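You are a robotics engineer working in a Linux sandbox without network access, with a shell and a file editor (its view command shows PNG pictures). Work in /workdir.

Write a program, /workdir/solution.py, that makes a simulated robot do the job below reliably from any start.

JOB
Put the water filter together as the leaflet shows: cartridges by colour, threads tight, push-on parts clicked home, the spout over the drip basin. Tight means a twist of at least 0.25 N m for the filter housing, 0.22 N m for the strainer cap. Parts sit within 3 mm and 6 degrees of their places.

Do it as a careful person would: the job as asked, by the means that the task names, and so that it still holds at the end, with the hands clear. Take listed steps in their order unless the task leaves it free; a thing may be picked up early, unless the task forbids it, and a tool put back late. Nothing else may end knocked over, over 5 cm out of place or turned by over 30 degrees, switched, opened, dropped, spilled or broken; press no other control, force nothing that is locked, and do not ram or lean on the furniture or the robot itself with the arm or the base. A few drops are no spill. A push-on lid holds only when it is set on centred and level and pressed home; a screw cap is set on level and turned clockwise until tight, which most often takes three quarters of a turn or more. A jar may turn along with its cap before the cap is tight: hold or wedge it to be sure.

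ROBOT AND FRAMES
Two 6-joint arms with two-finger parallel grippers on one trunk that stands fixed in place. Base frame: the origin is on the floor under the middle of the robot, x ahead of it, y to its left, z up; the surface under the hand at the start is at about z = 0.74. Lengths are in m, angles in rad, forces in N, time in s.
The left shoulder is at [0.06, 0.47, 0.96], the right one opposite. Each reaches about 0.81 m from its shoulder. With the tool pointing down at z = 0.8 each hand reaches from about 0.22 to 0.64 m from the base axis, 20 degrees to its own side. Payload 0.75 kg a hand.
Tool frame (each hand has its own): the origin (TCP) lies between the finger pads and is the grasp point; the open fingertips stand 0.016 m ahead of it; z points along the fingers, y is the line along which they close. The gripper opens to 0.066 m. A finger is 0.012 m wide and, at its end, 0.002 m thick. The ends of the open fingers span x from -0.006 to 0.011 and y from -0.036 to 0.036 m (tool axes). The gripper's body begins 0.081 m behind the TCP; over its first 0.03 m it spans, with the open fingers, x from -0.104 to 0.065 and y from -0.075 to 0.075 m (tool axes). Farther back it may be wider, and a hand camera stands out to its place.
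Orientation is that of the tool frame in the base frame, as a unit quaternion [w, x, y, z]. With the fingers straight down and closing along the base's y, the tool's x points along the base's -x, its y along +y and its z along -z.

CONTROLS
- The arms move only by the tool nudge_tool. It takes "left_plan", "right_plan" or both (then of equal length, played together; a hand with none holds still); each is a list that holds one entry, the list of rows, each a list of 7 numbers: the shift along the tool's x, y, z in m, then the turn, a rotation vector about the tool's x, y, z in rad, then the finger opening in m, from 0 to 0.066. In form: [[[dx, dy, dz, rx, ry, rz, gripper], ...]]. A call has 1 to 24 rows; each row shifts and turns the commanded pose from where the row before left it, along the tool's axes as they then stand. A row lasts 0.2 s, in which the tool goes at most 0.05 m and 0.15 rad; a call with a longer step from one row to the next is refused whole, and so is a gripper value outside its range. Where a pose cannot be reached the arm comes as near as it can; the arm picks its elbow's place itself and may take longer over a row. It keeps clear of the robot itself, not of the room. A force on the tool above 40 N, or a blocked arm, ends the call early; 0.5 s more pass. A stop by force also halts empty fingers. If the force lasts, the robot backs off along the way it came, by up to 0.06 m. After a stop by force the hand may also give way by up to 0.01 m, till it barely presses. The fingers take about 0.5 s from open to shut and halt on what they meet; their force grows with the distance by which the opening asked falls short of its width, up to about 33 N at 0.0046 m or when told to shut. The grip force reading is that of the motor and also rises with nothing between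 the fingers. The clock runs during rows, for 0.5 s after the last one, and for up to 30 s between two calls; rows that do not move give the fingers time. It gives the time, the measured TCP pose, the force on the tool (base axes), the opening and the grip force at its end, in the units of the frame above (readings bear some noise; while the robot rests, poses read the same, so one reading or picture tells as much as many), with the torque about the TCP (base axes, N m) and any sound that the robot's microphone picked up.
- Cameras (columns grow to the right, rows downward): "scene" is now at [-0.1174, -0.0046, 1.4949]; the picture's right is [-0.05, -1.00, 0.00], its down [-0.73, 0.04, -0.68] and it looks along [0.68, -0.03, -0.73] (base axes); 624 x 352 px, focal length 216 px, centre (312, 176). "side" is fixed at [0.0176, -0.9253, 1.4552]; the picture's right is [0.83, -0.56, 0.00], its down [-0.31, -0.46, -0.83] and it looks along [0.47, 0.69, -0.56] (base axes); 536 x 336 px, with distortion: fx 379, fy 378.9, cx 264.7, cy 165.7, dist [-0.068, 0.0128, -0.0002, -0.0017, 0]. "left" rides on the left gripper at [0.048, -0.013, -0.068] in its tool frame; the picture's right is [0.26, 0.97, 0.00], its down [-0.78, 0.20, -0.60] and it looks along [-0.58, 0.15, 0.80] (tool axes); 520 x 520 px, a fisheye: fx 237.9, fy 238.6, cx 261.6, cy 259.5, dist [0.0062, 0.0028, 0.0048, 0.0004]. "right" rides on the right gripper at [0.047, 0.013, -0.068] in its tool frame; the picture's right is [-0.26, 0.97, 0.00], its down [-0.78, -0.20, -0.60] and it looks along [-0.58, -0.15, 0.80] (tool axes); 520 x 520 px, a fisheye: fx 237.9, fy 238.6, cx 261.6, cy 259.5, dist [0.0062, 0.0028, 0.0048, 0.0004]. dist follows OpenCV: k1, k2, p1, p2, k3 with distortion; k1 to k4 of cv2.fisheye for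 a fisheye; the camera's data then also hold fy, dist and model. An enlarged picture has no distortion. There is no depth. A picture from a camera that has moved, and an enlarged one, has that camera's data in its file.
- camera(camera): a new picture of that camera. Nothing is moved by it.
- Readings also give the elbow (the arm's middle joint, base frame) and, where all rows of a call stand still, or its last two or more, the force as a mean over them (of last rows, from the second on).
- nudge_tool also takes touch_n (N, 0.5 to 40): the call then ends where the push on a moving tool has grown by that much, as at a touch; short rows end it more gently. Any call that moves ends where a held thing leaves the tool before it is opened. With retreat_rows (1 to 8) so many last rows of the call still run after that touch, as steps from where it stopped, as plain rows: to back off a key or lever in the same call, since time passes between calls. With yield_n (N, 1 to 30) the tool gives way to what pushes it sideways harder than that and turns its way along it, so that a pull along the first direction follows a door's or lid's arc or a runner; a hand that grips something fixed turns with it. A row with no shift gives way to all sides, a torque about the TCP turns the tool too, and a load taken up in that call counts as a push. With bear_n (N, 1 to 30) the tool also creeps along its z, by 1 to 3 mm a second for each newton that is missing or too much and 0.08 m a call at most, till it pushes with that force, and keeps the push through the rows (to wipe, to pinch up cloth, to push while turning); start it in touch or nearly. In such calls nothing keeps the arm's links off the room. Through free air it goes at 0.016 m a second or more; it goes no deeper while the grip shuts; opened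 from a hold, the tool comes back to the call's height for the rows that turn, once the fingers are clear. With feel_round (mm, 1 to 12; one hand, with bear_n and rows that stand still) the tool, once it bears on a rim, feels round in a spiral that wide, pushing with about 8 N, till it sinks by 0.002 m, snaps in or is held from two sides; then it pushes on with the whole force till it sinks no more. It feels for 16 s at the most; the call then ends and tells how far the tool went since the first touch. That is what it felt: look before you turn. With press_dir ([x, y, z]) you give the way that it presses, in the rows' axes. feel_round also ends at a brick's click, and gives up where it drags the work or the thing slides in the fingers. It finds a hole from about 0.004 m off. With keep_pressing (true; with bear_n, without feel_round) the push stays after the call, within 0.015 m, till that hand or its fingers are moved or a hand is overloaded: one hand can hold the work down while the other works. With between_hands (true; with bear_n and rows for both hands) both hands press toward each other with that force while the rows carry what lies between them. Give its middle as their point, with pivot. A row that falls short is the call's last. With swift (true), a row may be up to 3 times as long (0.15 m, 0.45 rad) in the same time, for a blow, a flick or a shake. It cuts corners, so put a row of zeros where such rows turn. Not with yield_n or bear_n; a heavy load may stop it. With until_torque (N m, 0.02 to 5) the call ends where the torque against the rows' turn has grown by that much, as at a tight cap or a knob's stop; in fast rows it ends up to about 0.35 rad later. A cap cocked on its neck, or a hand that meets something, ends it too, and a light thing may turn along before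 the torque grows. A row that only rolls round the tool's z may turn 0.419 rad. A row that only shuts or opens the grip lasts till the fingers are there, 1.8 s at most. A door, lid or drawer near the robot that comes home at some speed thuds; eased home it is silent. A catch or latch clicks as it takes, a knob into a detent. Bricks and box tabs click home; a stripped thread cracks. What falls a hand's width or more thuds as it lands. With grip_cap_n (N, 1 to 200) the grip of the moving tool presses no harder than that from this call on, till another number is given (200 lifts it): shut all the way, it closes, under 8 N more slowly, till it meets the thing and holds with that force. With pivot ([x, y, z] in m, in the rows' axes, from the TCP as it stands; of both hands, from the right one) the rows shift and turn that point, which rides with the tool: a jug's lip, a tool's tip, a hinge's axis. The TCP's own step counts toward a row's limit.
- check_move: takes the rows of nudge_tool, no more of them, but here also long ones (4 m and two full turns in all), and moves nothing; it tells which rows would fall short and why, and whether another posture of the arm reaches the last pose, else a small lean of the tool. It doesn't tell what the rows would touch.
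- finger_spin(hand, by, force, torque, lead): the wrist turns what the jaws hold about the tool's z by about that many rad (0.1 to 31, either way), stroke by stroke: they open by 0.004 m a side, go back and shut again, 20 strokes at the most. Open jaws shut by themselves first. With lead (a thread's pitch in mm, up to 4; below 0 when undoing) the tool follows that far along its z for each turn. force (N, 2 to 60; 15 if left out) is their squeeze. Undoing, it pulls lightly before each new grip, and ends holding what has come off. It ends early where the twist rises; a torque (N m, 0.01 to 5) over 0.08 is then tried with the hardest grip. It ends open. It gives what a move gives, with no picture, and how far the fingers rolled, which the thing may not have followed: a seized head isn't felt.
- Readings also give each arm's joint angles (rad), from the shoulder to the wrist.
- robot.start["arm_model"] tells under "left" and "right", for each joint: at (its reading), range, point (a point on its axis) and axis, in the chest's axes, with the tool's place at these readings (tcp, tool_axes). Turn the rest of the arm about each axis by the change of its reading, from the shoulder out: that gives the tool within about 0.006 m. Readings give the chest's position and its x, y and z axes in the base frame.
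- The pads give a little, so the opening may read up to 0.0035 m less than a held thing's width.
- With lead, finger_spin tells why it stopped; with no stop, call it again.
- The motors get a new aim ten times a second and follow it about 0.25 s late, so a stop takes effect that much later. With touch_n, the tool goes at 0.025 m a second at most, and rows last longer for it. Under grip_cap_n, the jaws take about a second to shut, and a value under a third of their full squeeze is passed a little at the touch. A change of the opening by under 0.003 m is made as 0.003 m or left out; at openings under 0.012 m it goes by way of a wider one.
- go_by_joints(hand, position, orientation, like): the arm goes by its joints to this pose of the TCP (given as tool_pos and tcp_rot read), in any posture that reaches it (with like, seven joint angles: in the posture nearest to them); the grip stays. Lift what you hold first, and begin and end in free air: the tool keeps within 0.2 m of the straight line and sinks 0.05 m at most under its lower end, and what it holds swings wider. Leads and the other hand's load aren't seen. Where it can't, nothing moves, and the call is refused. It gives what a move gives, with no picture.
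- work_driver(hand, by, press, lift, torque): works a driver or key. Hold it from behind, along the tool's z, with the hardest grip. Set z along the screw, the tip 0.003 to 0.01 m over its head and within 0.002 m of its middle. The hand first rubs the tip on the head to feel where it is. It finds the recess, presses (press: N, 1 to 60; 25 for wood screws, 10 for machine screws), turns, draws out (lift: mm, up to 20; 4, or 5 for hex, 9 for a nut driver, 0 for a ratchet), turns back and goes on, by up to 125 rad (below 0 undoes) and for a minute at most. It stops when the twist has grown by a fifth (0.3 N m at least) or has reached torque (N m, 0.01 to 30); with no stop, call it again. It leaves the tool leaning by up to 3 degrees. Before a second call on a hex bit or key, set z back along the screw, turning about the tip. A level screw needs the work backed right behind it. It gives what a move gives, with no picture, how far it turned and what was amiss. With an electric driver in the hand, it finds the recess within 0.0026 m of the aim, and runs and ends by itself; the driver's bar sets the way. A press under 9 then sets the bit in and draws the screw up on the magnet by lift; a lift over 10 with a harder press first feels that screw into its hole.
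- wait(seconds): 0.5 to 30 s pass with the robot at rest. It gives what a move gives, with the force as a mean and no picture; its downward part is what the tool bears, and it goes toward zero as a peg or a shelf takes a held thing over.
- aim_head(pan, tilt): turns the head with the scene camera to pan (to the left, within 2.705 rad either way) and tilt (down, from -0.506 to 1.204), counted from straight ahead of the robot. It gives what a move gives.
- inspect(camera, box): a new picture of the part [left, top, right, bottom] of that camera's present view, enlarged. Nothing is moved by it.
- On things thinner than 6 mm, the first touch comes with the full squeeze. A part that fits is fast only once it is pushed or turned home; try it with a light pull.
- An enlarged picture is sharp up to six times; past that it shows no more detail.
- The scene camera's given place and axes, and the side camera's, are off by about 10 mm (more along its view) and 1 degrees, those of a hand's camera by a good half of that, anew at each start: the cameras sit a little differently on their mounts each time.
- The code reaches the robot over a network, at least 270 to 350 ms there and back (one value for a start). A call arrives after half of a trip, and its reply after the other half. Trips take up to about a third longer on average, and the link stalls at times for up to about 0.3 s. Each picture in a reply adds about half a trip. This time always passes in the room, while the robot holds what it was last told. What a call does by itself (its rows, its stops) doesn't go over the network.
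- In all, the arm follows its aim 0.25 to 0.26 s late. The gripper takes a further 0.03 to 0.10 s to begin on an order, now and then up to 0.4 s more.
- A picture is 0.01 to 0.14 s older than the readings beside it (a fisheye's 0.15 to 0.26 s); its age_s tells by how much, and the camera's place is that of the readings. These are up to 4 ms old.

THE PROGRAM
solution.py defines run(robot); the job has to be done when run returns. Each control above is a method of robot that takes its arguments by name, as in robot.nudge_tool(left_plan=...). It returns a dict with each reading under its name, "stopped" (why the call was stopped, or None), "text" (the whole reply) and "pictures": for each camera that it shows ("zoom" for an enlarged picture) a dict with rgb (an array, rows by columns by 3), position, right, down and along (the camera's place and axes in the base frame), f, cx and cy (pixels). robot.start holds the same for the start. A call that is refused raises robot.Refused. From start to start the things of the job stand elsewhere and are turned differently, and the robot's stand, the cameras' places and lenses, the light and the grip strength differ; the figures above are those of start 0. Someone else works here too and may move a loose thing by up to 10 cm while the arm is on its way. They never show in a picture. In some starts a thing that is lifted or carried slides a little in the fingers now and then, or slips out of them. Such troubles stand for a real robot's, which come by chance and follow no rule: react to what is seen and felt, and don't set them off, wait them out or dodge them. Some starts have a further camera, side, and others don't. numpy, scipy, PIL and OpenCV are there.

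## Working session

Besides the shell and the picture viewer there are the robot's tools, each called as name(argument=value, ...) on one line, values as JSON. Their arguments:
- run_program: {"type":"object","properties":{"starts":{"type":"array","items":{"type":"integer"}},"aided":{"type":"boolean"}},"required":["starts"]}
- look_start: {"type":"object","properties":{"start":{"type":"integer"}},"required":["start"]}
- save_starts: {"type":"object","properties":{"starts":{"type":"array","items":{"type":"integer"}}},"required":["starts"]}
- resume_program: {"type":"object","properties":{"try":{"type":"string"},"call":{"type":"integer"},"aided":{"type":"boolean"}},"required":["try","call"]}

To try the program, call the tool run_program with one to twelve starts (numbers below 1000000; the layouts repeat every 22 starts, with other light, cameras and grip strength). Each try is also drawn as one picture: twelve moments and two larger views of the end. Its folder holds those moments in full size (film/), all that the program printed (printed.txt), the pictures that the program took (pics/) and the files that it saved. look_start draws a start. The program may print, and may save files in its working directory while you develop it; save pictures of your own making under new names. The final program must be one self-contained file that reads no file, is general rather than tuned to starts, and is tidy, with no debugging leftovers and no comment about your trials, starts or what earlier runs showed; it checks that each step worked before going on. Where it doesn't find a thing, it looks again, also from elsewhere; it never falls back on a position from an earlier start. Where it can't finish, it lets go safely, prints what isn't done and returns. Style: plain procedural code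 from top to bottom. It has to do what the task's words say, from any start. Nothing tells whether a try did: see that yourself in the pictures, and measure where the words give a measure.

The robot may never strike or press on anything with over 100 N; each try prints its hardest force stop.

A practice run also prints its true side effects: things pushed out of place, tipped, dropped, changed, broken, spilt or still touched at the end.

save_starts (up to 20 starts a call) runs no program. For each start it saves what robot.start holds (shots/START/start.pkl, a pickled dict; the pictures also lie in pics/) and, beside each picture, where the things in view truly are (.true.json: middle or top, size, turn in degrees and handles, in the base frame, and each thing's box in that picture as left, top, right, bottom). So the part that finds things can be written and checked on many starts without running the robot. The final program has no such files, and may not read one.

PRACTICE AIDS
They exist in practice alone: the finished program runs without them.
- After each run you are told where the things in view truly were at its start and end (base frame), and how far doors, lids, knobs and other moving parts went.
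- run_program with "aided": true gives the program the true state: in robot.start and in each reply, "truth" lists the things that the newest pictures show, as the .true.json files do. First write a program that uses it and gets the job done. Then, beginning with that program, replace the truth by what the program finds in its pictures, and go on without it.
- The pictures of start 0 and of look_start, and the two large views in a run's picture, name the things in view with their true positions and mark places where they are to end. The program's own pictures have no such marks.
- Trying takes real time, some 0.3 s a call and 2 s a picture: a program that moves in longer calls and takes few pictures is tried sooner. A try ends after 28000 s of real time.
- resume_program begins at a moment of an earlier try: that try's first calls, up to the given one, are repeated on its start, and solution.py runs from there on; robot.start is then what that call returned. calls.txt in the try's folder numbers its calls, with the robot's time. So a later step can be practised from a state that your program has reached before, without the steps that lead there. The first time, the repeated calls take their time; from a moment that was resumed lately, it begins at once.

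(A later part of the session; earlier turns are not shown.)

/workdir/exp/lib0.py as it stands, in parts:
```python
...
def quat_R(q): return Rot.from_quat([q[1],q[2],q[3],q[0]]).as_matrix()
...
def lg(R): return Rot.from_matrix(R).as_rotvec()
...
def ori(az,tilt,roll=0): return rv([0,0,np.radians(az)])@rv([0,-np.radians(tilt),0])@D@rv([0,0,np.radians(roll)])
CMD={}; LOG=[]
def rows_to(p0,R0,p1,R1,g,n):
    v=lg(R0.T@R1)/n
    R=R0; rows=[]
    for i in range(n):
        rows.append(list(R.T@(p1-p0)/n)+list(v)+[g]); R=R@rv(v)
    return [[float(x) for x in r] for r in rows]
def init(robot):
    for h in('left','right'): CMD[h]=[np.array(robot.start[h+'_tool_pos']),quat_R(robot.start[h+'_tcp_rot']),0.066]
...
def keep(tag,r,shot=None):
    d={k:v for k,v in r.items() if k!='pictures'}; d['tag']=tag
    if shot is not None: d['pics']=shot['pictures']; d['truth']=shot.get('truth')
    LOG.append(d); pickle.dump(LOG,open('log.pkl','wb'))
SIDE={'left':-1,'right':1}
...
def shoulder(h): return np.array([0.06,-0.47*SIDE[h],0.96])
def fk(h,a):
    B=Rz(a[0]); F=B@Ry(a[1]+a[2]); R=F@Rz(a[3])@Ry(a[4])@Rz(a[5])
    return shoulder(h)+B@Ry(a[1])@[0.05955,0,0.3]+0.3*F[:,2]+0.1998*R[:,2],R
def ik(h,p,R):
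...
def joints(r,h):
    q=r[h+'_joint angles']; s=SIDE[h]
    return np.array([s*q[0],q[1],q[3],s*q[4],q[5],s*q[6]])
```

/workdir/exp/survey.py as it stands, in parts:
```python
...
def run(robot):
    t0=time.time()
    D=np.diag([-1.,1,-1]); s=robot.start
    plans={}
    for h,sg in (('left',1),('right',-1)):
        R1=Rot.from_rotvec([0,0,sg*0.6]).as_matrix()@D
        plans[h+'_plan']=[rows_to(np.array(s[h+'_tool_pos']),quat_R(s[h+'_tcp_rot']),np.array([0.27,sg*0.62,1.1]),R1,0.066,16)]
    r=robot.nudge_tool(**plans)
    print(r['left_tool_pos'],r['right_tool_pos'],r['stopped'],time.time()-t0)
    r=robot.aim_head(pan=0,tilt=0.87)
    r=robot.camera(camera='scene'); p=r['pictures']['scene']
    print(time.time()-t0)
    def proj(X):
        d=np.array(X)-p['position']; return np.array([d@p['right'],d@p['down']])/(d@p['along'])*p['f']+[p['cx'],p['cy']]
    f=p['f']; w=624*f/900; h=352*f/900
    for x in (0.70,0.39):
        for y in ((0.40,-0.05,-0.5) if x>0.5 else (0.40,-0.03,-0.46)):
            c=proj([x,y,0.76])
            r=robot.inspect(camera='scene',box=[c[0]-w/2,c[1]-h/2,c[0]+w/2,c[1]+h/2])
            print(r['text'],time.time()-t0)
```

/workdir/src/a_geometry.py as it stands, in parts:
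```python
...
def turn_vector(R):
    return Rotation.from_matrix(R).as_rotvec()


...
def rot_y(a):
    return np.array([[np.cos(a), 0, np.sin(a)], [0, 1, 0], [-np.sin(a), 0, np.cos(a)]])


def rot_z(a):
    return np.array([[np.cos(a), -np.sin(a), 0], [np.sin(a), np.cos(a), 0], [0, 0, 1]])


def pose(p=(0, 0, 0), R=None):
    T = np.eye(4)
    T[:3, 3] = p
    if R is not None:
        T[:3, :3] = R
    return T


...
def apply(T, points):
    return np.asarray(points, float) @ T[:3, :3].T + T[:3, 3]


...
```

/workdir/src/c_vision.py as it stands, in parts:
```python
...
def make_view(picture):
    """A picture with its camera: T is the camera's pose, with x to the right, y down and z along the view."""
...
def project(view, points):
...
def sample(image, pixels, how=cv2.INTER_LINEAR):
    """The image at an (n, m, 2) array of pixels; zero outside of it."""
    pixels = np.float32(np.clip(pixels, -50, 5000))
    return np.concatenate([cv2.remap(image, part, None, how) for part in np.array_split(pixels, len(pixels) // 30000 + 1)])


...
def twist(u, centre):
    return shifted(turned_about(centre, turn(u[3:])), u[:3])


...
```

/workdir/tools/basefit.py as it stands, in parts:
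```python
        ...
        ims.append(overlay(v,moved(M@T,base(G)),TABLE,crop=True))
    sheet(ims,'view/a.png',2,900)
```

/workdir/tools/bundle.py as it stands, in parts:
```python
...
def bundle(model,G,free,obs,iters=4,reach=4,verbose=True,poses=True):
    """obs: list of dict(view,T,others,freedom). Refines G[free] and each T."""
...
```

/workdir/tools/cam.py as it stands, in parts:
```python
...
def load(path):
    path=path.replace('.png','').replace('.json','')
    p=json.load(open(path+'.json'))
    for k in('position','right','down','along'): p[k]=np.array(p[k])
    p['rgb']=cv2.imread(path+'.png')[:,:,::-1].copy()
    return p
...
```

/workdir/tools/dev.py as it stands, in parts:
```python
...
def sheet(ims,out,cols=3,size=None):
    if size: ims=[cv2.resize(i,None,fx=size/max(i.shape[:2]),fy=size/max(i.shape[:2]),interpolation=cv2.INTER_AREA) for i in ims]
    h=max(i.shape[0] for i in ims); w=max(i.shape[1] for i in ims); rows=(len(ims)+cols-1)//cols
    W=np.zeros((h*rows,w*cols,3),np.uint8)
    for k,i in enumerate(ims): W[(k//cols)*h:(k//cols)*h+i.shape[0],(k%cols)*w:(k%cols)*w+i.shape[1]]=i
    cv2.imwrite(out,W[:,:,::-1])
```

```bash
cd /workdir
cat > tools/armerr.py <<'EOF'
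exec(open('/workdir/tools/dev.py').read())
sys.path.insert(0,'exp'); import lib0
G,obs=pickle.load(open('view/baseobs.pkl','rb'))
B={0:(.566,-.0188,-0.2),1:(.575,-.021,0),8:(.556,.0247,-0.1)}
for s in (0,1):
  for h in('right','left'):
    print(s,h)
    for o in [o for o in obs if o['s']==s and o['tag']==h][:16]:
        Tb=pose([B[s][0],B[s][1],0.768],rot_z(B[s][2]*DEG))
        X=inv(o['T'])@o['view']; X[:3,3]*=0.086/0.087
        Tt=pose(o['d'][h+'_tool_pos'],lib0.quat_R(o['d'][h+'_tcp_rot']))
        true=Tb@X@inv(o['view'])@Tt
        e=turn_vector(true[:3,:3]@Tt[:3,:3].T)
        print(np.round(lib0.joints(o['d'],h),2),'dp',np.round((true[:3,3]-Tt[:3,3])*1e3,1),'drot',np.round(e/DEG,1),'tool',np.round(Tt[:3,:3].T@e/DEG,1))
EOF
python3 tools/armerr.py
```

```text
0 right
[0.82 0.81 0.75 0.01 1.6  0.82] dp [ 8.8 -5.1 -9.3] drot [-0.   0.3  3.8] tool [ 0.1  0.3 -3.8]
[0.8  0.67 1.19 0.01 1.3  0.28] dp [ 9.4 -3.5 -9.9] drot [0.1 0.6 3.7] tool [-0.3  0.5 -3.7]
[0.71 0.68 1.08 0.   0.88 0.01] dp [ 13.8  -1.8 -10.2] drot [-1.2 -0.7  3.3] tool [-0.4  0.3 -3.6]
[ 0.76  0.79  0.84 -0.32  0.9   0.53] dp [11.9 -3.2 -9.7] drot [-2.4 -1.5  2.6] tool [ 0.5 -0.6 -3.8]
[ 0.65  0.85  0.8   0.52  0.88 -0.78] dp [13.9  2.6 -9.7] drot [-0.1 -1.8  3.2] tool [-1.  -0.5 -3.5]
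[ 0.52  0.59  1.11  0.01  1.46 -1.05] dp [ 10.9  -1.2 -10.7] drot [0.6 1.3 3.8] tool [-1.3 -0.5 -3.8]
[ 0.39  0.55  1.23  0.43  1.24 -1.3 ] dp [11.3  1.3 -9.9] drot [ 0.6 -0.3  3.9] tool [-1.4 -0.5 -3.6]
[ 0.68  0.17  1.58 -0.02  1.23  0.16] dp [  9.   -5.4 -12.6] drot [-0.1 -0.5  3.9] tool [-0.3 -0.3 -3.9]
[0.83 0.36 1.44 0.12 1.58 0.46] dp [ 6.3 -5.  -9.3] drot [1.  0.5 3.6] tool [-0.2  0.2 -3.7]
[ 0.77 -0.19  1.99 -0.03  1.18  0.26] dp [  8.3  -4.9 -12.2] drot [-0.2 -0.3  3.7] tool [-0.3 -0.2 -3.7]
[ 0.22  0.15  1.55  0.26  1.36 -1.22] dp [  7.2   0.3 -13.8] drot [ 0.7 -0.8  3.8] tool [-0.4 -0.8 -3.9]
[0.69 0.54 1.03 0.02 1.23 1.03] dp [  9.9  -3.7 -10.4] drot [-1.4 -0.5  3.4] tool [ 0.5  0.2 -3.7]
[ 0.69  0.55  1.02  0.01  1.24 -1.04] dp [13.3  0.6 -8.9] drot [-0.6  0.5  3.8] tool [-1.3 -0.6 -3.6]
[ 0.76  0.57  1.09 -0.23  1.01  2.76] dp [  9.1  -1.5 -11.1] drot [-2.6  0.4  2.8] tool [ 0.6 -1.4 -3.5]
[ 0.64  0.57  1.1   0.25  1.   -2.75] dp [ 8.4  4.4 -9.2] drot [-1.5  0.   3.5] tool [-0.3 -1.7 -3.4]
[0.82 0.81 0.73 0.01 1.6  0.82] dp [ 8.6 -4.8 -9.6] drot [-0.1  0.2  3.8] tool [ 0.1  0.2 -3.8]
0 left
[-0.85  0.77  0.98 -0.    1.4  -0.32] dp [ 7.6  6.5 -8.2] drot [-0.4  0.2 -0.7] tool [ 0.5 -0.   0.7]
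[-0.77  0.82  0.82  0.04  1.   -0.09] dp [10.9  4.3 -7.8] drot [-0.3 -0.1 -0.7] tool [ 0.5 -0.3  0.5]
[-0.81  1.07  0.29  0.31  1.17 -0.49] dp [ 9.5  4.2 -7.5] drot [ 0.1 -0.5 -0.8] tool [ 0.3 -0.4  0.7]
[-0.7   1.13  0.26 -0.4   1.09  0.58] dp [10.8  1.3 -7.2] drot [-0.7 -0.5 -0.7] tool [ 0.3 -0.8  0.6]
[-0.58  0.67  0.96 -0.    1.52  0.98] dp [10.6  3.5 -7.5] drot [-0.7  0.4 -0.6] tool [ 0.4 -0.6  0.6]
[-0.46  0.61  1.12 -0.4   1.25  1.21] dp [11.2  2.3 -6.3] drot [-0.7  0.2 -0.4] tool [ 0.3 -0.7  0.3]
[-0.75  0.26  1.46  0.04  1.26 -0.23] dp [ 7.7  6.3 -8.3] drot [-0.4 -0.1 -0.6] tool [ 0.4 -0.3  0.5]
[-0.88  0.47  1.25 -0.13  1.64 -0.53] dp [ 6.3  8.  -7.3] drot [-0.6  0.3 -0.7] tool [0.5 0.1 0.8]
[-0.86 -0.08  1.88  0.06  1.18 -0.36] dp [ 7.9  7.  -7.2] drot [-0.2  0.2 -0.6] tool [0.4 0.  0.5]
[-0.32  0.18  1.5  -0.24  1.35  1.11] dp [10.7  3.  -6.1] drot [-0.8  0.1 -0.5] tool [ 0.4 -0.7  0.4]
[-0.75  0.69  0.77  0.02  1.35 -1.09] dp [ 5.8  5.8 -8.5] drot [-0.2 -0.3 -0.7] tool [0.4 0.  0.7]
[-0.75  0.7   0.76  0.02  1.34  0.98] dp [10.3  1.1 -5.8] drot [-0.4  0.  -0.8] tool [ 0.1 -0.6  0.6]
[-0.82  0.72  0.84  0.25  1.13 -2.79] dp [ 5.3  0.2 -8.4] drot [ 0.3  0.3 -0.6] tool [-0.4 -0.1  0.6]
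[-0.7   0.71  0.89 -0.19  1.08  2.66] dp [ 6.8 -2.2 -5.2] drot [-0.1  0.2 -0.8] tool [-0.3 -0.5  0.6]
[-0.68  0.7   0.9  -0.27  1.14  3.05] dp [ 5.5 -2.3 -5.3] drot [-0.   0.2 -0.8] tool [-0.4 -0.4  0.6]
[-0.68  0.7   0.9  -0.28  1.14  3.05] dp [ 5.1 -1.9 -5.4] drot [-0.1  0.1 -0.8] tool [-0.4 -0.3  0.6]
1 right
[0.82 0.8  0.76 0.   1.59 0.81] dp [13.8  2.9 -1. ] drot [1.8 0.1 0.2] tool [-1.8  0.1 -0.3]
[0.8  0.68 1.18 0.   1.3  0.29] dp [13.1  3.9 -1.9] drot [ 1.5  0.  -0. ] tool [-1.3 -0.7 -0. ]
[ 0.71  0.69  1.05 -0.    0.9   0.02] dp [13.6  1.1  0.9] drot [ 1.4 -0.2  0.1] tool [-0.9 -1.   0.3]
[ 0.76  0.8   0.82 -0.32  0.91  0.53] dp [9.3 1.3 0.2] drot [ 1.3 -1.1  0.4] tool [-0.9 -1.4  0.2]
[ 0.65  0.85  0.79  0.52  0.88 -0.78] dp [15.5 -2.9  0.5] drot [ 1.4 -0.4 -0.5] tool [ 0.2 -1.4  0.4]
[ 0.52  0.58  1.12  0.01  1.46 -1.05] dp [14.8  1.1 -1.4] drot [ 1.3 -0.3  0.2] tool [ 0.3 -1.3 -0.2]
[ 0.39  0.55  1.24  0.43  1.24 -1.3 ] dp [16.2 -1.8  0.9] drot [ 0.9 -0.5 -0.2] tool [ 0.5 -0.9 -0. ]
[ 0.68  0.17  1.58 -0.02  1.22  0.16] dp [10.9  0.  -3.1] drot [ 1.9 -1.1  0.4] tool [-1.1 -1.9 -0.3]
[0.82 0.36 1.43 0.12 1.58 0.46] dp [11.5  3.1 -3.7] drot [ 1.8 -0.4 -0. ] tool [-1.5 -1.  -0.4]
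[ 0.77 -0.18  1.99 -0.04  1.17  0.26] dp [ 9.9  1.1 -5.6] drot [ 1.8 -1.   0.3] tool [-1.1 -1.8 -0.1]
[ 0.22  0.14  1.57  0.26  1.35 -1.21] dp [12.8 -1.6 -5.2] drot [ 1.4 -1.6 -0. ] tool [ 1.2 -1.6 -0.4]
[0.69 0.53 1.04 0.01 1.22 1.03] dp [14.9  0.8  1.2] drot [ 1.5 -0.2  0.3] tool [-1.5  0.3  0.1]
[ 0.7   0.55  1.01  0.    1.24 -1.04] dp [13.8  0.8  1.1] drot [ 1.3 -0.1  0.3] tool [ 0.2 -1.3  0.1]
[ 0.76  0.57  1.08 -0.23  1.02  2.76] dp [12.6 -0.5  0.3] drot [ 1.5 -0.4  0.5] tool [0.2 1.6 0.2]
[ 0.64  0.58  1.09  0.24  1.01 -2.75] dp [14.3 -1.   0.5] drot [ 1.3 -0.5 -0.3] tool [1.1 0.8 0.3]
[0.82 0.82 0.73 0.   1.6  0.82] dp [13.5  2.8 -0.8] drot [1.8 0.  0.3] tool [-1.8  0.  -0.3]
1 left
[-0.85  0.76  0.99 -0.    1.4  -0.32] dp [13.1 -1.1  5.8] drot [-1.   3.6 -0.6] tool [2.7 2.6 0.6]
[-0.77  0.81  0.82  0.04  1.   -0.08] dp [12.3  2.5  1.7] drot [-0.3  3.  -1. ] tool [ 2.4  2.1 -0.1]
[-0.81  1.06  0.32  0.31  1.15 -0.49] dp [12.4  2.8 -3.3] drot [-0.1  3.5 -1.2] tool [1.8 3.2 0.1]
[-0.7   1.08  0.35 -0.42  1.05  0.61] dp [9.6 7.5 2. ] drot [-0.2  1.7 -2.2] tool [2.7 0.4 0.4]
[-0.85  0.91  0.66  0.08  0.65 -0.09] dp [12.3  5.4 -1. ] drot [ 0.1  2.1 -1.3] tool [ 1.9  1.5 -0.4]
[-0.58  0.68  0.95 -0.01  1.53  0.99] dp [11.1  3.8  5.1] drot [-0.4  3.4 -0.8] tool [ 3.4 -0.4  0.8]
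[-0.46  0.62  1.12 -0.41  1.25  1.2 ] dp [11.6  7.   6.7] drot [-0.6  2.5 -1.5] tool [ 2.9 -0.6  0.3]
[-0.75  0.26  1.46  0.03  1.26 -0.23] dp [10.5 -1.9  2.6] drot [-0.8  3.1 -0.2] tool [ 2.3  2.2 -0.1]
[-0.88  0.47  1.25 -0.13  1.64 -0.52] dp [15.3 -2.2  7.3] drot [-1.5  3.6 -0.5] tool [2.4 2.9 1.1]
[-0.86 -0.09  1.89  0.06  1.18 -0.36] dp [12.  -0.2  3.6] drot [-0.8  3.5 -0.3] tool [ 2.4  2.7 -0.1]
[-0.32  0.18  1.51 -0.24  1.35  1.12] dp [11.9  2.9  4.4] drot [-1.   3.  -1.3] tool [ 3.4 -0.5  0.4]
[-0.75  0.69  0.78  0.01  1.34 -1.09] dp [16.5  2.   5.4] drot [-1.5  2.2 -1.4] tool [0.8 2.9 0.4]
[-0.75  0.69  0.77  0.02  1.34  0.98] dp [9.3 7.2 2.5] drot [ 0.6  2.8 -0.9] tool [ 3.  -0.1  0.4]
[-0.82  0.71  0.84  0.25  1.13 -2.79] dp [19.2  9.   3.7] drot [-0.2  0.8 -0.2] tool [-0.8 -0.  -0. ]
[-0.7   0.7   0.88 -0.19  1.09  2.66] dp [17.9 11.9  1.6] drot [ 0.4  1.1 -0.6] tool [ 0.1 -1.3  0.1]
[-0.68  0.7   0.91 -0.28  1.14  3.06] dp [19.7 11.2  2.8] drot [-0.1  0.7 -0.7] tool [-0.6 -0.7  0.3]
```

```bash
cd /workdir; cat > tools/armfit.py <<'EOF'
exec(open('/workdir/tools/dev.py').read())
sys.path.insert(0,'exp'); import lib0
G,obs=pickle.load(open('view/baseobs.pkl','rb'))
def chain(h,a):
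    S=lib0.shoulder(h); B=rot_z(a[0]); E=S+B@rot_y(a[1])@[0.05955,0,0.3]; F=B@rot_y(a[1]+a[2]); W=E+0.3*F[:,2]; F2=F@rot_z(a[3]); R=F2@rot_y(a[4])@rot_z(a[5])
    return [S,S,E,W,W,W],[UP,B[:,1],B[:,1],F[:,2],F2[:,1],R[:,2]],pose(W+0.1998*R[:,2],R)
def torques(h,a):
    P,A,T=chain(h,a)
    masses=[(1,0.8,(P[1]+P[2])/2+0.3*(P[2]-P[1])/2),(2,0.8,(P[2]+P[3])/2),(5,0.7,apply(T,[-0.012,0,-0.105]))]
    return np.array([sum(m*9.81*np.cross(c-P[j],-UP)@A[j] for k,m,c in masses if k>=j) for j in range(6)])
B={0:(.566,-.0188,-0.2),1:(.575,-.021,0),8:(.556,.0247,-0.1)}
def run_fit(s,h,use,show=False):
    O=[o for o in obs if o['s']==s and o['tag']==h and o['n']>400 and o['share']>0.68][:17]
    pre=[]
    for o in O:
        Tt=pose(o['d'][h+'_tool_pos'],lib0.quat_R(o['d'][h+'_tcp_rot'])); a=lib0.joints(o['d'],h)
        pre.append((inv(o['T'])@o['view'],a,torques(h,a),inv(Tt)@o['view'],Tt,chain(h,a)[2]))
    mount=np.mean([p[3] for p in pre],0)
    sig=np.r_[[0.05]*6,[0.004]*3,[0.008]*3,[0.01,0.01,0.005,0.01],np.array([0,0.003,0.005,0.03,0.03,0.03])*use['sag'],0.02*use['scale'],np.array([0,0,0,.01,0,0.01])*use['play']]
    def res(u):
        x=u*sig; out=[]
        Tb=pose([B[s][0]+x[12],B[s][1]+x[13],0.768+x[14]],rot_z(x[15]))
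        for X,a,tq,_,Tt,T0 in pre:
            X=X.copy(); X[:3,3]*=0.086/0.087*(1+x[22])
            T=chain(h,a+x[:6]+x[16:22]*tq+x[23:29]*np.tanh(tq/0.03))[2]
            if use['read']: T=T@inv(T0)@Tt
            meas=Tb@X@inv(mount@twist(x[6:12],np.zeros(3)))
            out.append(np.r_[(meas[:3,3]-T[:3,3])/0.001,turn_vector(meas[:3,:3]@T[:3,:3].T)/0.004])
        return np.r_[np.ravel(out),u]
    r=least_squares(res,np.zeros(len(sig))); x=r.x*sig; E=r.fun[:6*len(O)].reshape(-1,6)
    print(s,h,'rms mm',np.round(E[:,:3].std(0),2),'deg',np.round(E[:,3:].std(0)*0.004/DEG,2),'off',np.round(x[:6]/DEG,1),'mount',np.round(x[6:9]*1e3,1),np.round(x[9:12]/DEG,1),'base',np.round(x[12:15]*1e3,1),round(x[15]/DEG,2),'sag',np.round(x[17:22]*1e3,1),'sc',round(x[22],4),np.round(x[[26,28]]/DEG,2))
for use in (dict(sag=0,scale=1,play=0,read=0),dict(sag=1,scale=1,play=0,read=0),dict(sag=1,scale=1,play=1,read=0),dict(sag=1,scale=1,play=1,read=1)):
    print(use)
    for s in B:
        for h in('right','left'): run_fit(s,h,use)
EOF
python3 tools/armfit.py
```

```text
{'sag': 0, 'scale': 1, 'play': 0, 'read': 0}
0 right rms mm [0.97 0.56 0.92] deg [0.15 0.38 0.11] off [-0.2 -0.9  0.9  0.4  0.8 -3.9] mount [-3.3 -3.   5.6] [-0.7  0.3  0.1] base [-12.2  -2.8   9.7] -0.22 sag [0. 0. 0. 0. 0.] sc -0.0072 [0. 0.]
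0 left rms mm [0.5  0.5  0.48] deg [0.13 0.25 0.1 ] off [ 0.3  0.   0.1 -0.4 -0.1  0.7] mount [ 3.5 -2.   3.8] [-0.3 -0.1 -0.1] base [-5.1 -1.   3.9] 0.16 sag [0. 0. 0. 0. 0.] sc -0.004 [0. 0.]
1 right rms mm [1.4  0.71 1.03] deg [0.17 0.47 0.12] off [-0.5 -1.4  1.2  1.  -1.  -0.4] mount [ 1.2  2.2 -2.9] [-0.   0.1  0. ] base [-15.1  -3.2  13.7] -0.28 sag [0. 0. 0. 0. 0.] sc -0.0085 [0. 0.]
1 left rms mm [0.75 0.6  1.03] deg [0.11 0.21 0.13] off [ 0.9  0.2 -0.8 -2.1  2.   1.2] mount [-4.3  3.4 -5.3] [ 0.9 -0.7 -0.4] base [-16.7  -0.4   4.7] 0.44 sag [0. 0. 0. 0. 0.] sc -0.0023 [0. 0.]
8 right rms mm [0.82 0.58 1.19] deg [0.17 0.29 0.12] off [-0.6 -0.3  0.1  2.8 -2.9  1.2] mount [-4.   4.3 -5. ] [0.1 0.1 0.1] base [11.7 10.   6.3] 0.07 sag [0. 0. 0. 0. 0.] sc -0.0067 [0. 0.]
8 left rms mm [0.75 0.69 1.14] deg [0.22 0.28 0.17] off [-0.5 -0.  -0.1  1.5  0.2 -0.2] mount [-4.7  3.9 16.1] [ 0.3 -0.6 -0.4] base [3.4 5.3 5.4] -0.22 sag [0. 0. 0. 0. 0.] sc -0.0057 [0. 0.]
{'sag': 1, 'scale': 1, 'play': 0, 'read': 0}
0 right rms mm [0.93 0.6  0.92] deg [0.14 0.34 0.12] off [-0.2 -1.4  1.6  0.4  1.1 -3.8] mount [-3.4 -2.3  4.2] [-0.6  0.3  0.1] base [-12.7  -3.3  12. ] -0.22 sag [  0.7  -3.5  -9.9 -13.2   7.3] sc -0.0061 [0. 0.]
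0 left rms mm [0.46 0.46 0.53] deg [0.08 0.13 0.11] off [ 0.4  0.5 -0.1 -0.3  0.2  0.7] mount [ 3.6 -1.1  2.4] [-0.3 -0.1 -0.1] base [-4.7 -0.9  4.8] 0.14 sag [ -0.4  -0.4 -11.3 -23.8  14.7] sc -0.0038 [0. 0.]
1 right rms mm [1.4  0.76 1.08] deg [0.16 0.43 0.12] off [-0.5 -1.7  1.7  1.  -0.8 -0.4] mount [ 1.1  2.8 -4. ] [0.  0.1 0. ] base [-15.5  -3.6  15.5] -0.28 sag [ 0.5 -2.7 -9.5 -8.9  3.4] sc -0.0079 [0. 0.]
1 left rms mm [0.71 0.56 1.06] deg [0.11 0.16 0.12] off [ 1.   1.1 -1.5 -2.1  2.1  1.4] mount [-4.3  3.8 -5.6] [ 0.9 -0.7 -0.4] base [-15.7  -0.2   4.1] 0.41 sag [-1.3  1.9 -3.9 -7.7  8.6] sc -0.004 [0. 0.]
8 right rms mm [0.8  0.56 1.19] deg [0.17 0.28 0.12] off [-0.6 -0.   0.1  2.7 -2.9  1.2] mount [-4.1  4.6 -5.4] [0.1 0.1 0.1] base [11.8 10.   6.5] 0.08 sag [-0.3 -0.4 -5.  -3.6 13.9] sc -0.007 [0. 0.]
8 left rms mm [0.83 0.69 1.08] deg [0.17 0.24 0.18] off [-0.5  0.2  0.1  1.5  0.4 -0.2] mount [-4.6  4.6 14.9] [ 0.3 -0.6 -0.4] base [3.5 5.3 6.5] -0.22 sag [ -0.2  -1.9  -5.4 -20.7  17.3] sc -0.0055 [0. 0.]
{'sag': 1, 'scale': 1, 'play': 1, 'read': 0}
0 right rms mm [0.92 0.58 0.92] deg [0.14 0.34 0.11] off [-0.2 -1.4  1.6  0.4  1.  -3.8] mount [-3.4 -2.3  4.2] [-0.6  0.3  0.1] base [-12.7  -3.3  11.9] -0.23 sag [  0.7  -3.5  -7.6 -13.2   0.5] sc -0.0061 [-0.04  0.12]
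0 left rms mm [0.48 0.46 0.52] deg [0.07 0.12 0.1 ] off [ 0.4  0.5 -0.1 -0.3  0.1  0.7] mount [ 3.6 -1.   2.3] [-0.3 -0.1 -0.1] base [-4.7 -0.9  4.4] 0.14 sag [ -0.5  -0.4 -14.  -23.4   1.1] sc -0.0039 [0.01 0.17]
1 right rms mm [1.4  0.75 1.08] deg [0.16 0.43 0.12] off [-0.5 -1.7  1.7  1.  -0.9 -0.4] mount [ 1.1  2.8 -4. ] [0.  0.1 0. ] base [-15.5  -3.6  15.5] -0.28 sag [ 0.5 -2.7 -7.6 -8.9  0.8] sc -0.0078 [-0.03  0.05]
1 left rms mm [0.71 0.56 1.06] deg [0.11 0.16 0.12] off [ 1.   1.1 -1.5 -2.1  2.   1.3] mount [-4.3  3.8 -5.7] [ 1.  -0.7 -0.4] base [-15.7  -0.2   3.8] 0.41 sag [-1.3  1.8 -3.1 -7.5  0.7] sc -0.004 [-0.02  0.1 ]
8 right rms mm [0.84 0.56 1.18] deg [0.17 0.26 0.12] off [-0.6 -0.   0.2  2.7 -2.9  1.2] mount [-4.1  4.7 -5.4] [0.1 0.1 0.1] base [11.9 10.   6.1] 0.08 sag [ -0.3  -0.4 -15.3  -3.7   0.7] sc -0.0072 [0.11 0.18]
8 left rms mm [0.83 0.68 1.08] deg [0.17 0.24 0.18] off [-0.5  0.2  0.2  1.5  0.3 -0.2] mount [-4.6  4.7 14.8] [ 0.3 -0.6 -0.4] base [3.5 5.3 5.9] -0.22 sag [ -0.3  -1.9  -7.5 -20.4   1.4] sc -0.0055 [-0.   0.2]
{'sag': 1, 'scale': 1, 'play': 1, 'read': 1}
0 right rms mm [0.9  0.61 0.8 ] deg [0.15 0.32 0.1 ] off [-0.2 -1.3  1.2  0.4  1.1 -3.9] mount [-3.3 -2.5  4.4] [-0.6  0.3  0.1] base [-12.9  -3.2  12.1] -0.24 sag [  0.6  -1.8  -6.3 -13.1  -0. ] sc -0.006 [-0.03  0.06]
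0 left rms mm [0.47 0.43 0.49] deg [0.1 0.1 0.1] off [ 0.3  0.4 -0.1 -0.3  0.2  0.7] mount [ 3.7 -1.2  2.5] [-0.2 -0.1 -0.1] base [-4.7 -1.1  4.6] 0.15 sag [ -0.3  -0.5 -16.2 -22.4   1.1] sc -0.0041 [0.02 0.17]
1 right rms mm [1.27 0.83 0.99] deg [0.17 0.45 0.11] off [-0.4 -1.8  1.6  1.  -0.8 -0.4] mount [ 1.3  2.8 -3.9] [0.1 0.1 0. ] base [-15.7  -3.2  15.5] -0.29 sag [  0.7  -2.1  -8.7 -11.3   0.2] sc -0.0077 [-0.02  0.07]
1 left rms mm [0.63 0.61 0.94] deg [0.1  0.15 0.12] off [ 1.1  1.2 -1.7 -2.1  2.2  1.4] mount [-4.3  3.4 -5.2] [ 1.  -0.7 -0.4] base [-15.2  -0.1   3.5] 0.39 sag [-1.5  2.1 -5.  -7.7  0.1] sc -0.003 [0.04 0.07]
8 right rms mm [0.93 0.53 0.97] deg [0.18 0.27 0.14] off [-0.6 -0.   0.3  2.7 -3.   1.2] mount [-3.9  4.8 -5.7] [0.2 0.1 0.2] base [11.5  9.9  6.4] 0.07 sag [ -0.5  -0.4 -16.9  -7.5   1.3] sc -0.0076 [0.1  0.29]
8 left rms mm [0.69 0.63 0.87] deg [0.16 0.23 0.16] off [-0.5  0.1  0.3  1.5  0.3 -0.1] mount [-4.6  4.9 14.4] [ 0.4 -0.6 -0.4] base [3.2 5.7 6.7] -0.23 sag [ -0.3  -1.6  -7.4 -21.8   1.5] sc -0.0055 [-0.03  0.22]
```

```bash
cd /workdir
cat >> exp/lib0.py <<'EOF'
def goj(robot,h,p,R,g=None):
    a=ik(h,*CMD[h][:2]); b=ik(h,np.array(p),R); g=CMD[h][2] if g is None else g
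    n=int(np.ceil(np.abs(b-a).max()/0.06))+1; rows=[]; p0,R0=CMD[h][:2]
    for k in range(1,n+1):
        p1,R1=fk(h,a+(b-a)*k/n); rows+=rows_to(p0,R0,p1,R1,g,1 if np.linalg.norm(lg(R0.T@R1))<0.14 and np.linalg.norm(p1-p0)<0.048 else 2); p0,R0=p1,R1
    for i in range(0,len(rows),24): r=robot.nudge_tool(**{h+'_plan':[rows[i:i+24]]})
    CMD[h]=[p0,R0,g]
    return r
def scene_zoom(robot,p,X,f):
    d=np.array(X)-p['position']; c=np.array([d@p['right'],d@p['down']])/(d@p['along'])*p['f']+[p['cx'],p['cy']]
    w=624*p['f']/f; hh=352*p['f']/f
    return robot.inspect(camera='scene',box=[c[0]-w/2,c[1]-hh/2,c[0]+w/2,c[1]+hh/2])
EOF
cat exp/lib0.py - > solution.py <<'EOF'
def run(robot):
    init(robot)
    goj(robot,'left',[0.27,0.62,1.1],ori(35,0))
    robot.aim_head(pan=0,tilt=0.3)
    p=robot.camera(camera='scene')['pictures']['scene']
    X=np.array([0.45,0.03,1.36]); z=np.array([0,1.,0]); d=X-0.07*z-p['position']; d/=np.linalg.norm(d); z-=d*(z@d); z/=np.linalg.norm(z)
    for R,g in ((np.stack([np.cross(d,z),d,z],1),0.02),(np.stack([-d,np.cross(z,-d),z],1),0.066),(np.stack([-d,np.cross(z,-d),z],1),0.0)):
        print(ik('right',X,R))
        goj(robot,'right',X,R,g); r=goj(robot,'right',X,R,g)
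        keep('hand',r,scene_zoom(robot,p,X-0.08*z,950))
    goj(robot,'right',[0.4,-0.3,1.1],ori(0,0),0.066)
    goj(robot,'right',[0.27,-0.62,1.1],ori(-35,0),0.066)
    robot.aim_head(pan=0,tilt=0.87)
    def look(h,X,az,el,dist,half=70):
        sg=SIDE[h]; R=ori(az,54-el+18); c=np.array([0.0475,0.013*sg,-0.068])
        dirn=np.array([np.cos(np.radians(el))*np.cos(np.radians(az)),np.cos(np.radians(el))*np.sin(np.radians(az)),-np.sin(np.radians(el))])
        P=np.array(X)-dirn*dist-R@c
        if ik(h,P,R) is None: print('skip',X); return
        goj(robot,h,np.r_[CMD[h][0][:2],max(0.98,CMD[h][0][2])]*[1,1,1],CMD[h][1]) if ik(h,np.r_[CMD[h][0][:2],max(0.98,CMD[h][0][2])],CMD[h][1]) is not None else None
        r=goj(robot,h,P,R); pc=robot.camera(camera=h)['pictures'][h]
        v=np.array(X)-pc['position']; v=np.array([v@pc['right'],v@pc['down'],v@pc['along']]); th=np.arctan2(np.hypot(v[0],v[1]),v[2]); u=v[:2]/np.hypot(v[0],v[1])*th*pc['f']+[pc['cx'],pc['cy']]
        keep('part',r,robot.inspect(camera=h,box=[u[0]-half,u[1]-half,u[0]+half,u[1]+half]))
    look('right',[0.36,-0.266,0.759],40,50,0.2,60)
    look('right',[0.522,-0.328,0.75],20,50,0.2,60)
    look('right',[0.55,-0.577,0.75],-10,40,0.2,55)
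    look('right',[0.672,-0.43,0.835],0,22,0.27,105)
    look('right',[0.672,-0.37,0.78],0,30,0.25,55)
    look('right',[0.359,-0.028,0.756],50,45,0.2,45)
    goj(robot,'right',[0.3,-0.2,1.1],ori(30,0)); goj(robot,'right',[0.27,-0.62,1.1],ori(-35,0))
    look('left',[0.375,0.097,0.769],-50,60,0.25,85)
    look('left',[0.557,0.224,0.75],-25,75,0.23,45)
    look('left',[0.384,0.298,0.754],-30,45,0.2,45)
    look('left',[0.547,0.435,0.784],0,35,0.22,65)
    look('left',[0.668,0.228,0.769],-10,45,0.25,70)
EOF
```

```text
(no output)
```

run_program(starts=[0])

```text
start 0: the program crashed; ended at 9 s after 4 calls; force stops 0; side effects: none; picture: runs/008_start0/film.png
truly, at the start (base frame, m): seal ring middle [0.36, -0.266, 0.759], turned -89.0 degrees; sediment cartridge middle [0.466, 0.286, 0.784], turned -164.0 degrees; seal ring middle [0.362, -0.344, 0.759], turned -89.0 degrees; carbon cartridge middle [0.547, 0.435, 0.784], turned -25.0 degrees; seal ring middle [0.363, -0.422, 0.759], turned -89.0 degrees; membrane cartridge middle [0.427, 0.216, 0.784], turned 93.0 degrees; gauze strainer middle [0.359, -0.028, 0.756], turned 110.0 degrees; drip basin middle [0.522, -0.328, 0.75], turned 51.0 degrees; drip grid middle [0.55, -0.577, 0.75], turned -49.0 degrees; filter housing middle [0.668, 0.228, 0.769], turned 2.0 degrees; filter housing middle [0.801, 0.436, 0.769], turned 69.0 degrees; filter housing middle [0.375, 0.097, 0.769], turned -141.0 degrees; strainer cap middle [0.384, 0.298, 0.754], turned 160.0 degrees; inlet elbow middle [0.557, 0.224, 0.75], turned -24.0 degrees; tap knob middle [0.69, -0.135, 0.751], turned 136.0 degrees; swan-neck spout middle [0.672, -0.402, 0.835], turned -2.0 degrees
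truly, at the end (base frame, m): seal ring middle [0.36, -0.266, 0.759], turned -89.0 degrees; sediment cartridge middle [0.466, 0.286, 0.784], turned -164.0 degrees; seal ring middle [0.362, -0.344, 0.759], turned -89.0 degrees; carbon cartridge middle [0.547, 0.435, 0.784], turned -25.0 degrees; seal ring middle [0.363, -0.422, 0.759], turned -89.0 degrees; membrane cartridge middle [0.427, 0.216, 0.784], turned 93.0 degrees; gauze strainer middle [0.359, -0.028, 0.756], turned 110.0 degrees; drip basin middle [0.522, -0.328, 0.75], turned 51.0 degrees; drip grid middle [0.55, -0.577, 0.75], turned -49.0 degrees; filter housing middle [0.668, 0.228, 0.769], turned 2.0 degrees; filter housing middle [0.801, 0.436, 0.769], turned 69.0 degrees; filter housing middle [0.375, 0.097, 0.769], turned -141.0 degrees; strainer cap middle [0.384, 0.298, 0.754], turned 160.0 degrees; inlet elbow middle [0.557, 0.224, 0.75], turned -24.0 degrees; tap knob middle [0.69, -0.135, 0.751], turned 136.0 degrees; swan-neck spout middle [0.672, -0.402, 0.835], turned -2.0 degrees
None
Traceback (most recent call last):
  File "solution.py", line 72, in run
    goj(robot,'right',X,R,g); r=goj(robot,'right',X,R,g)
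    ~~~^^^^^^^^^^^^^^^^^^^^^
  File "solution.py", line 54, in goj
    n=int(np.ceil(np.abs(b-a).max()/0.06))+1; rows=[]; p0,R0=CMD[h][:2]
                         ~^~
TypeError: unsupported operand type(s) for -: 'NoneType' and 'float'
```

```bash
cd /workdir; cat > tools/handgrid.py <<'EOF'
exec(open('/workdir/tools/dev.py').read())
sys.path.insert(0,'exp'); import lib0
L=pickle.load(open('runs/008_start0/log.pkl','rb')); ims=[]
for i,d in enumerate(L[:3]):
    v=make_view(d['pics']['zoom']); T=pose(d['right_tool_pos'],lib0.quat_R(d['right_tcp_rot']))
    zs,ws=np.meshgrid(np.arange(-0.26,0.04,0.0005),np.arange(-0.12,0.10,0.0005))
    P=np.stack([ws,0*ws,zs] if i==0 else [0*ws,ws,zs],-1)
    im=np.uint8(np.clip((sample(np.float32(d['pics']['zoom']['rgb']),project(v,apply(T,P)))/255)**0.6*300,0,255))
    for z in np.arange(-0.26,0.04,0.02):
        u=int(round((z+0.26)/0.0005)); im[::3,u]=(0,255,0); cv2.putText(im,'%d'%round(z*1e3),(u,10),0,0.35,(255,255,0))
    for w in np.arange(-0.12,0.1,0.02):
        u=int(round((w+0.12)/0.0005)); im[u,::3]=(0,255,0); cv2.putText(im,'%d'%round(w*1e3),(0,u),0,0.35,(255,255,0))
    ims.append(im)
sheet(ims,'view/a.png',3)
sheet([np.uint8(np.clip(d['pics']['zoom']['rgb'][::-1,::-1]*1.25,0,255)) for d in L[3:]],'view/b.png',4,440)
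EOF
python3 tools/handgrid.py
```

```text
Traceback (most recent call last):
  File "/workdir/tools/handgrid.py", line 3, in <module>
    L=pickle.load(open('runs/008_start0/log.pkl','rb')); ims=[]
                  ~~~~^^^^^^^^^^^^^^^^^^^^^^^^^^^^^^^^
FileNotFoundError: [Errno 2] No such file or directory: 'runs/008_start0/log.pkl'
```

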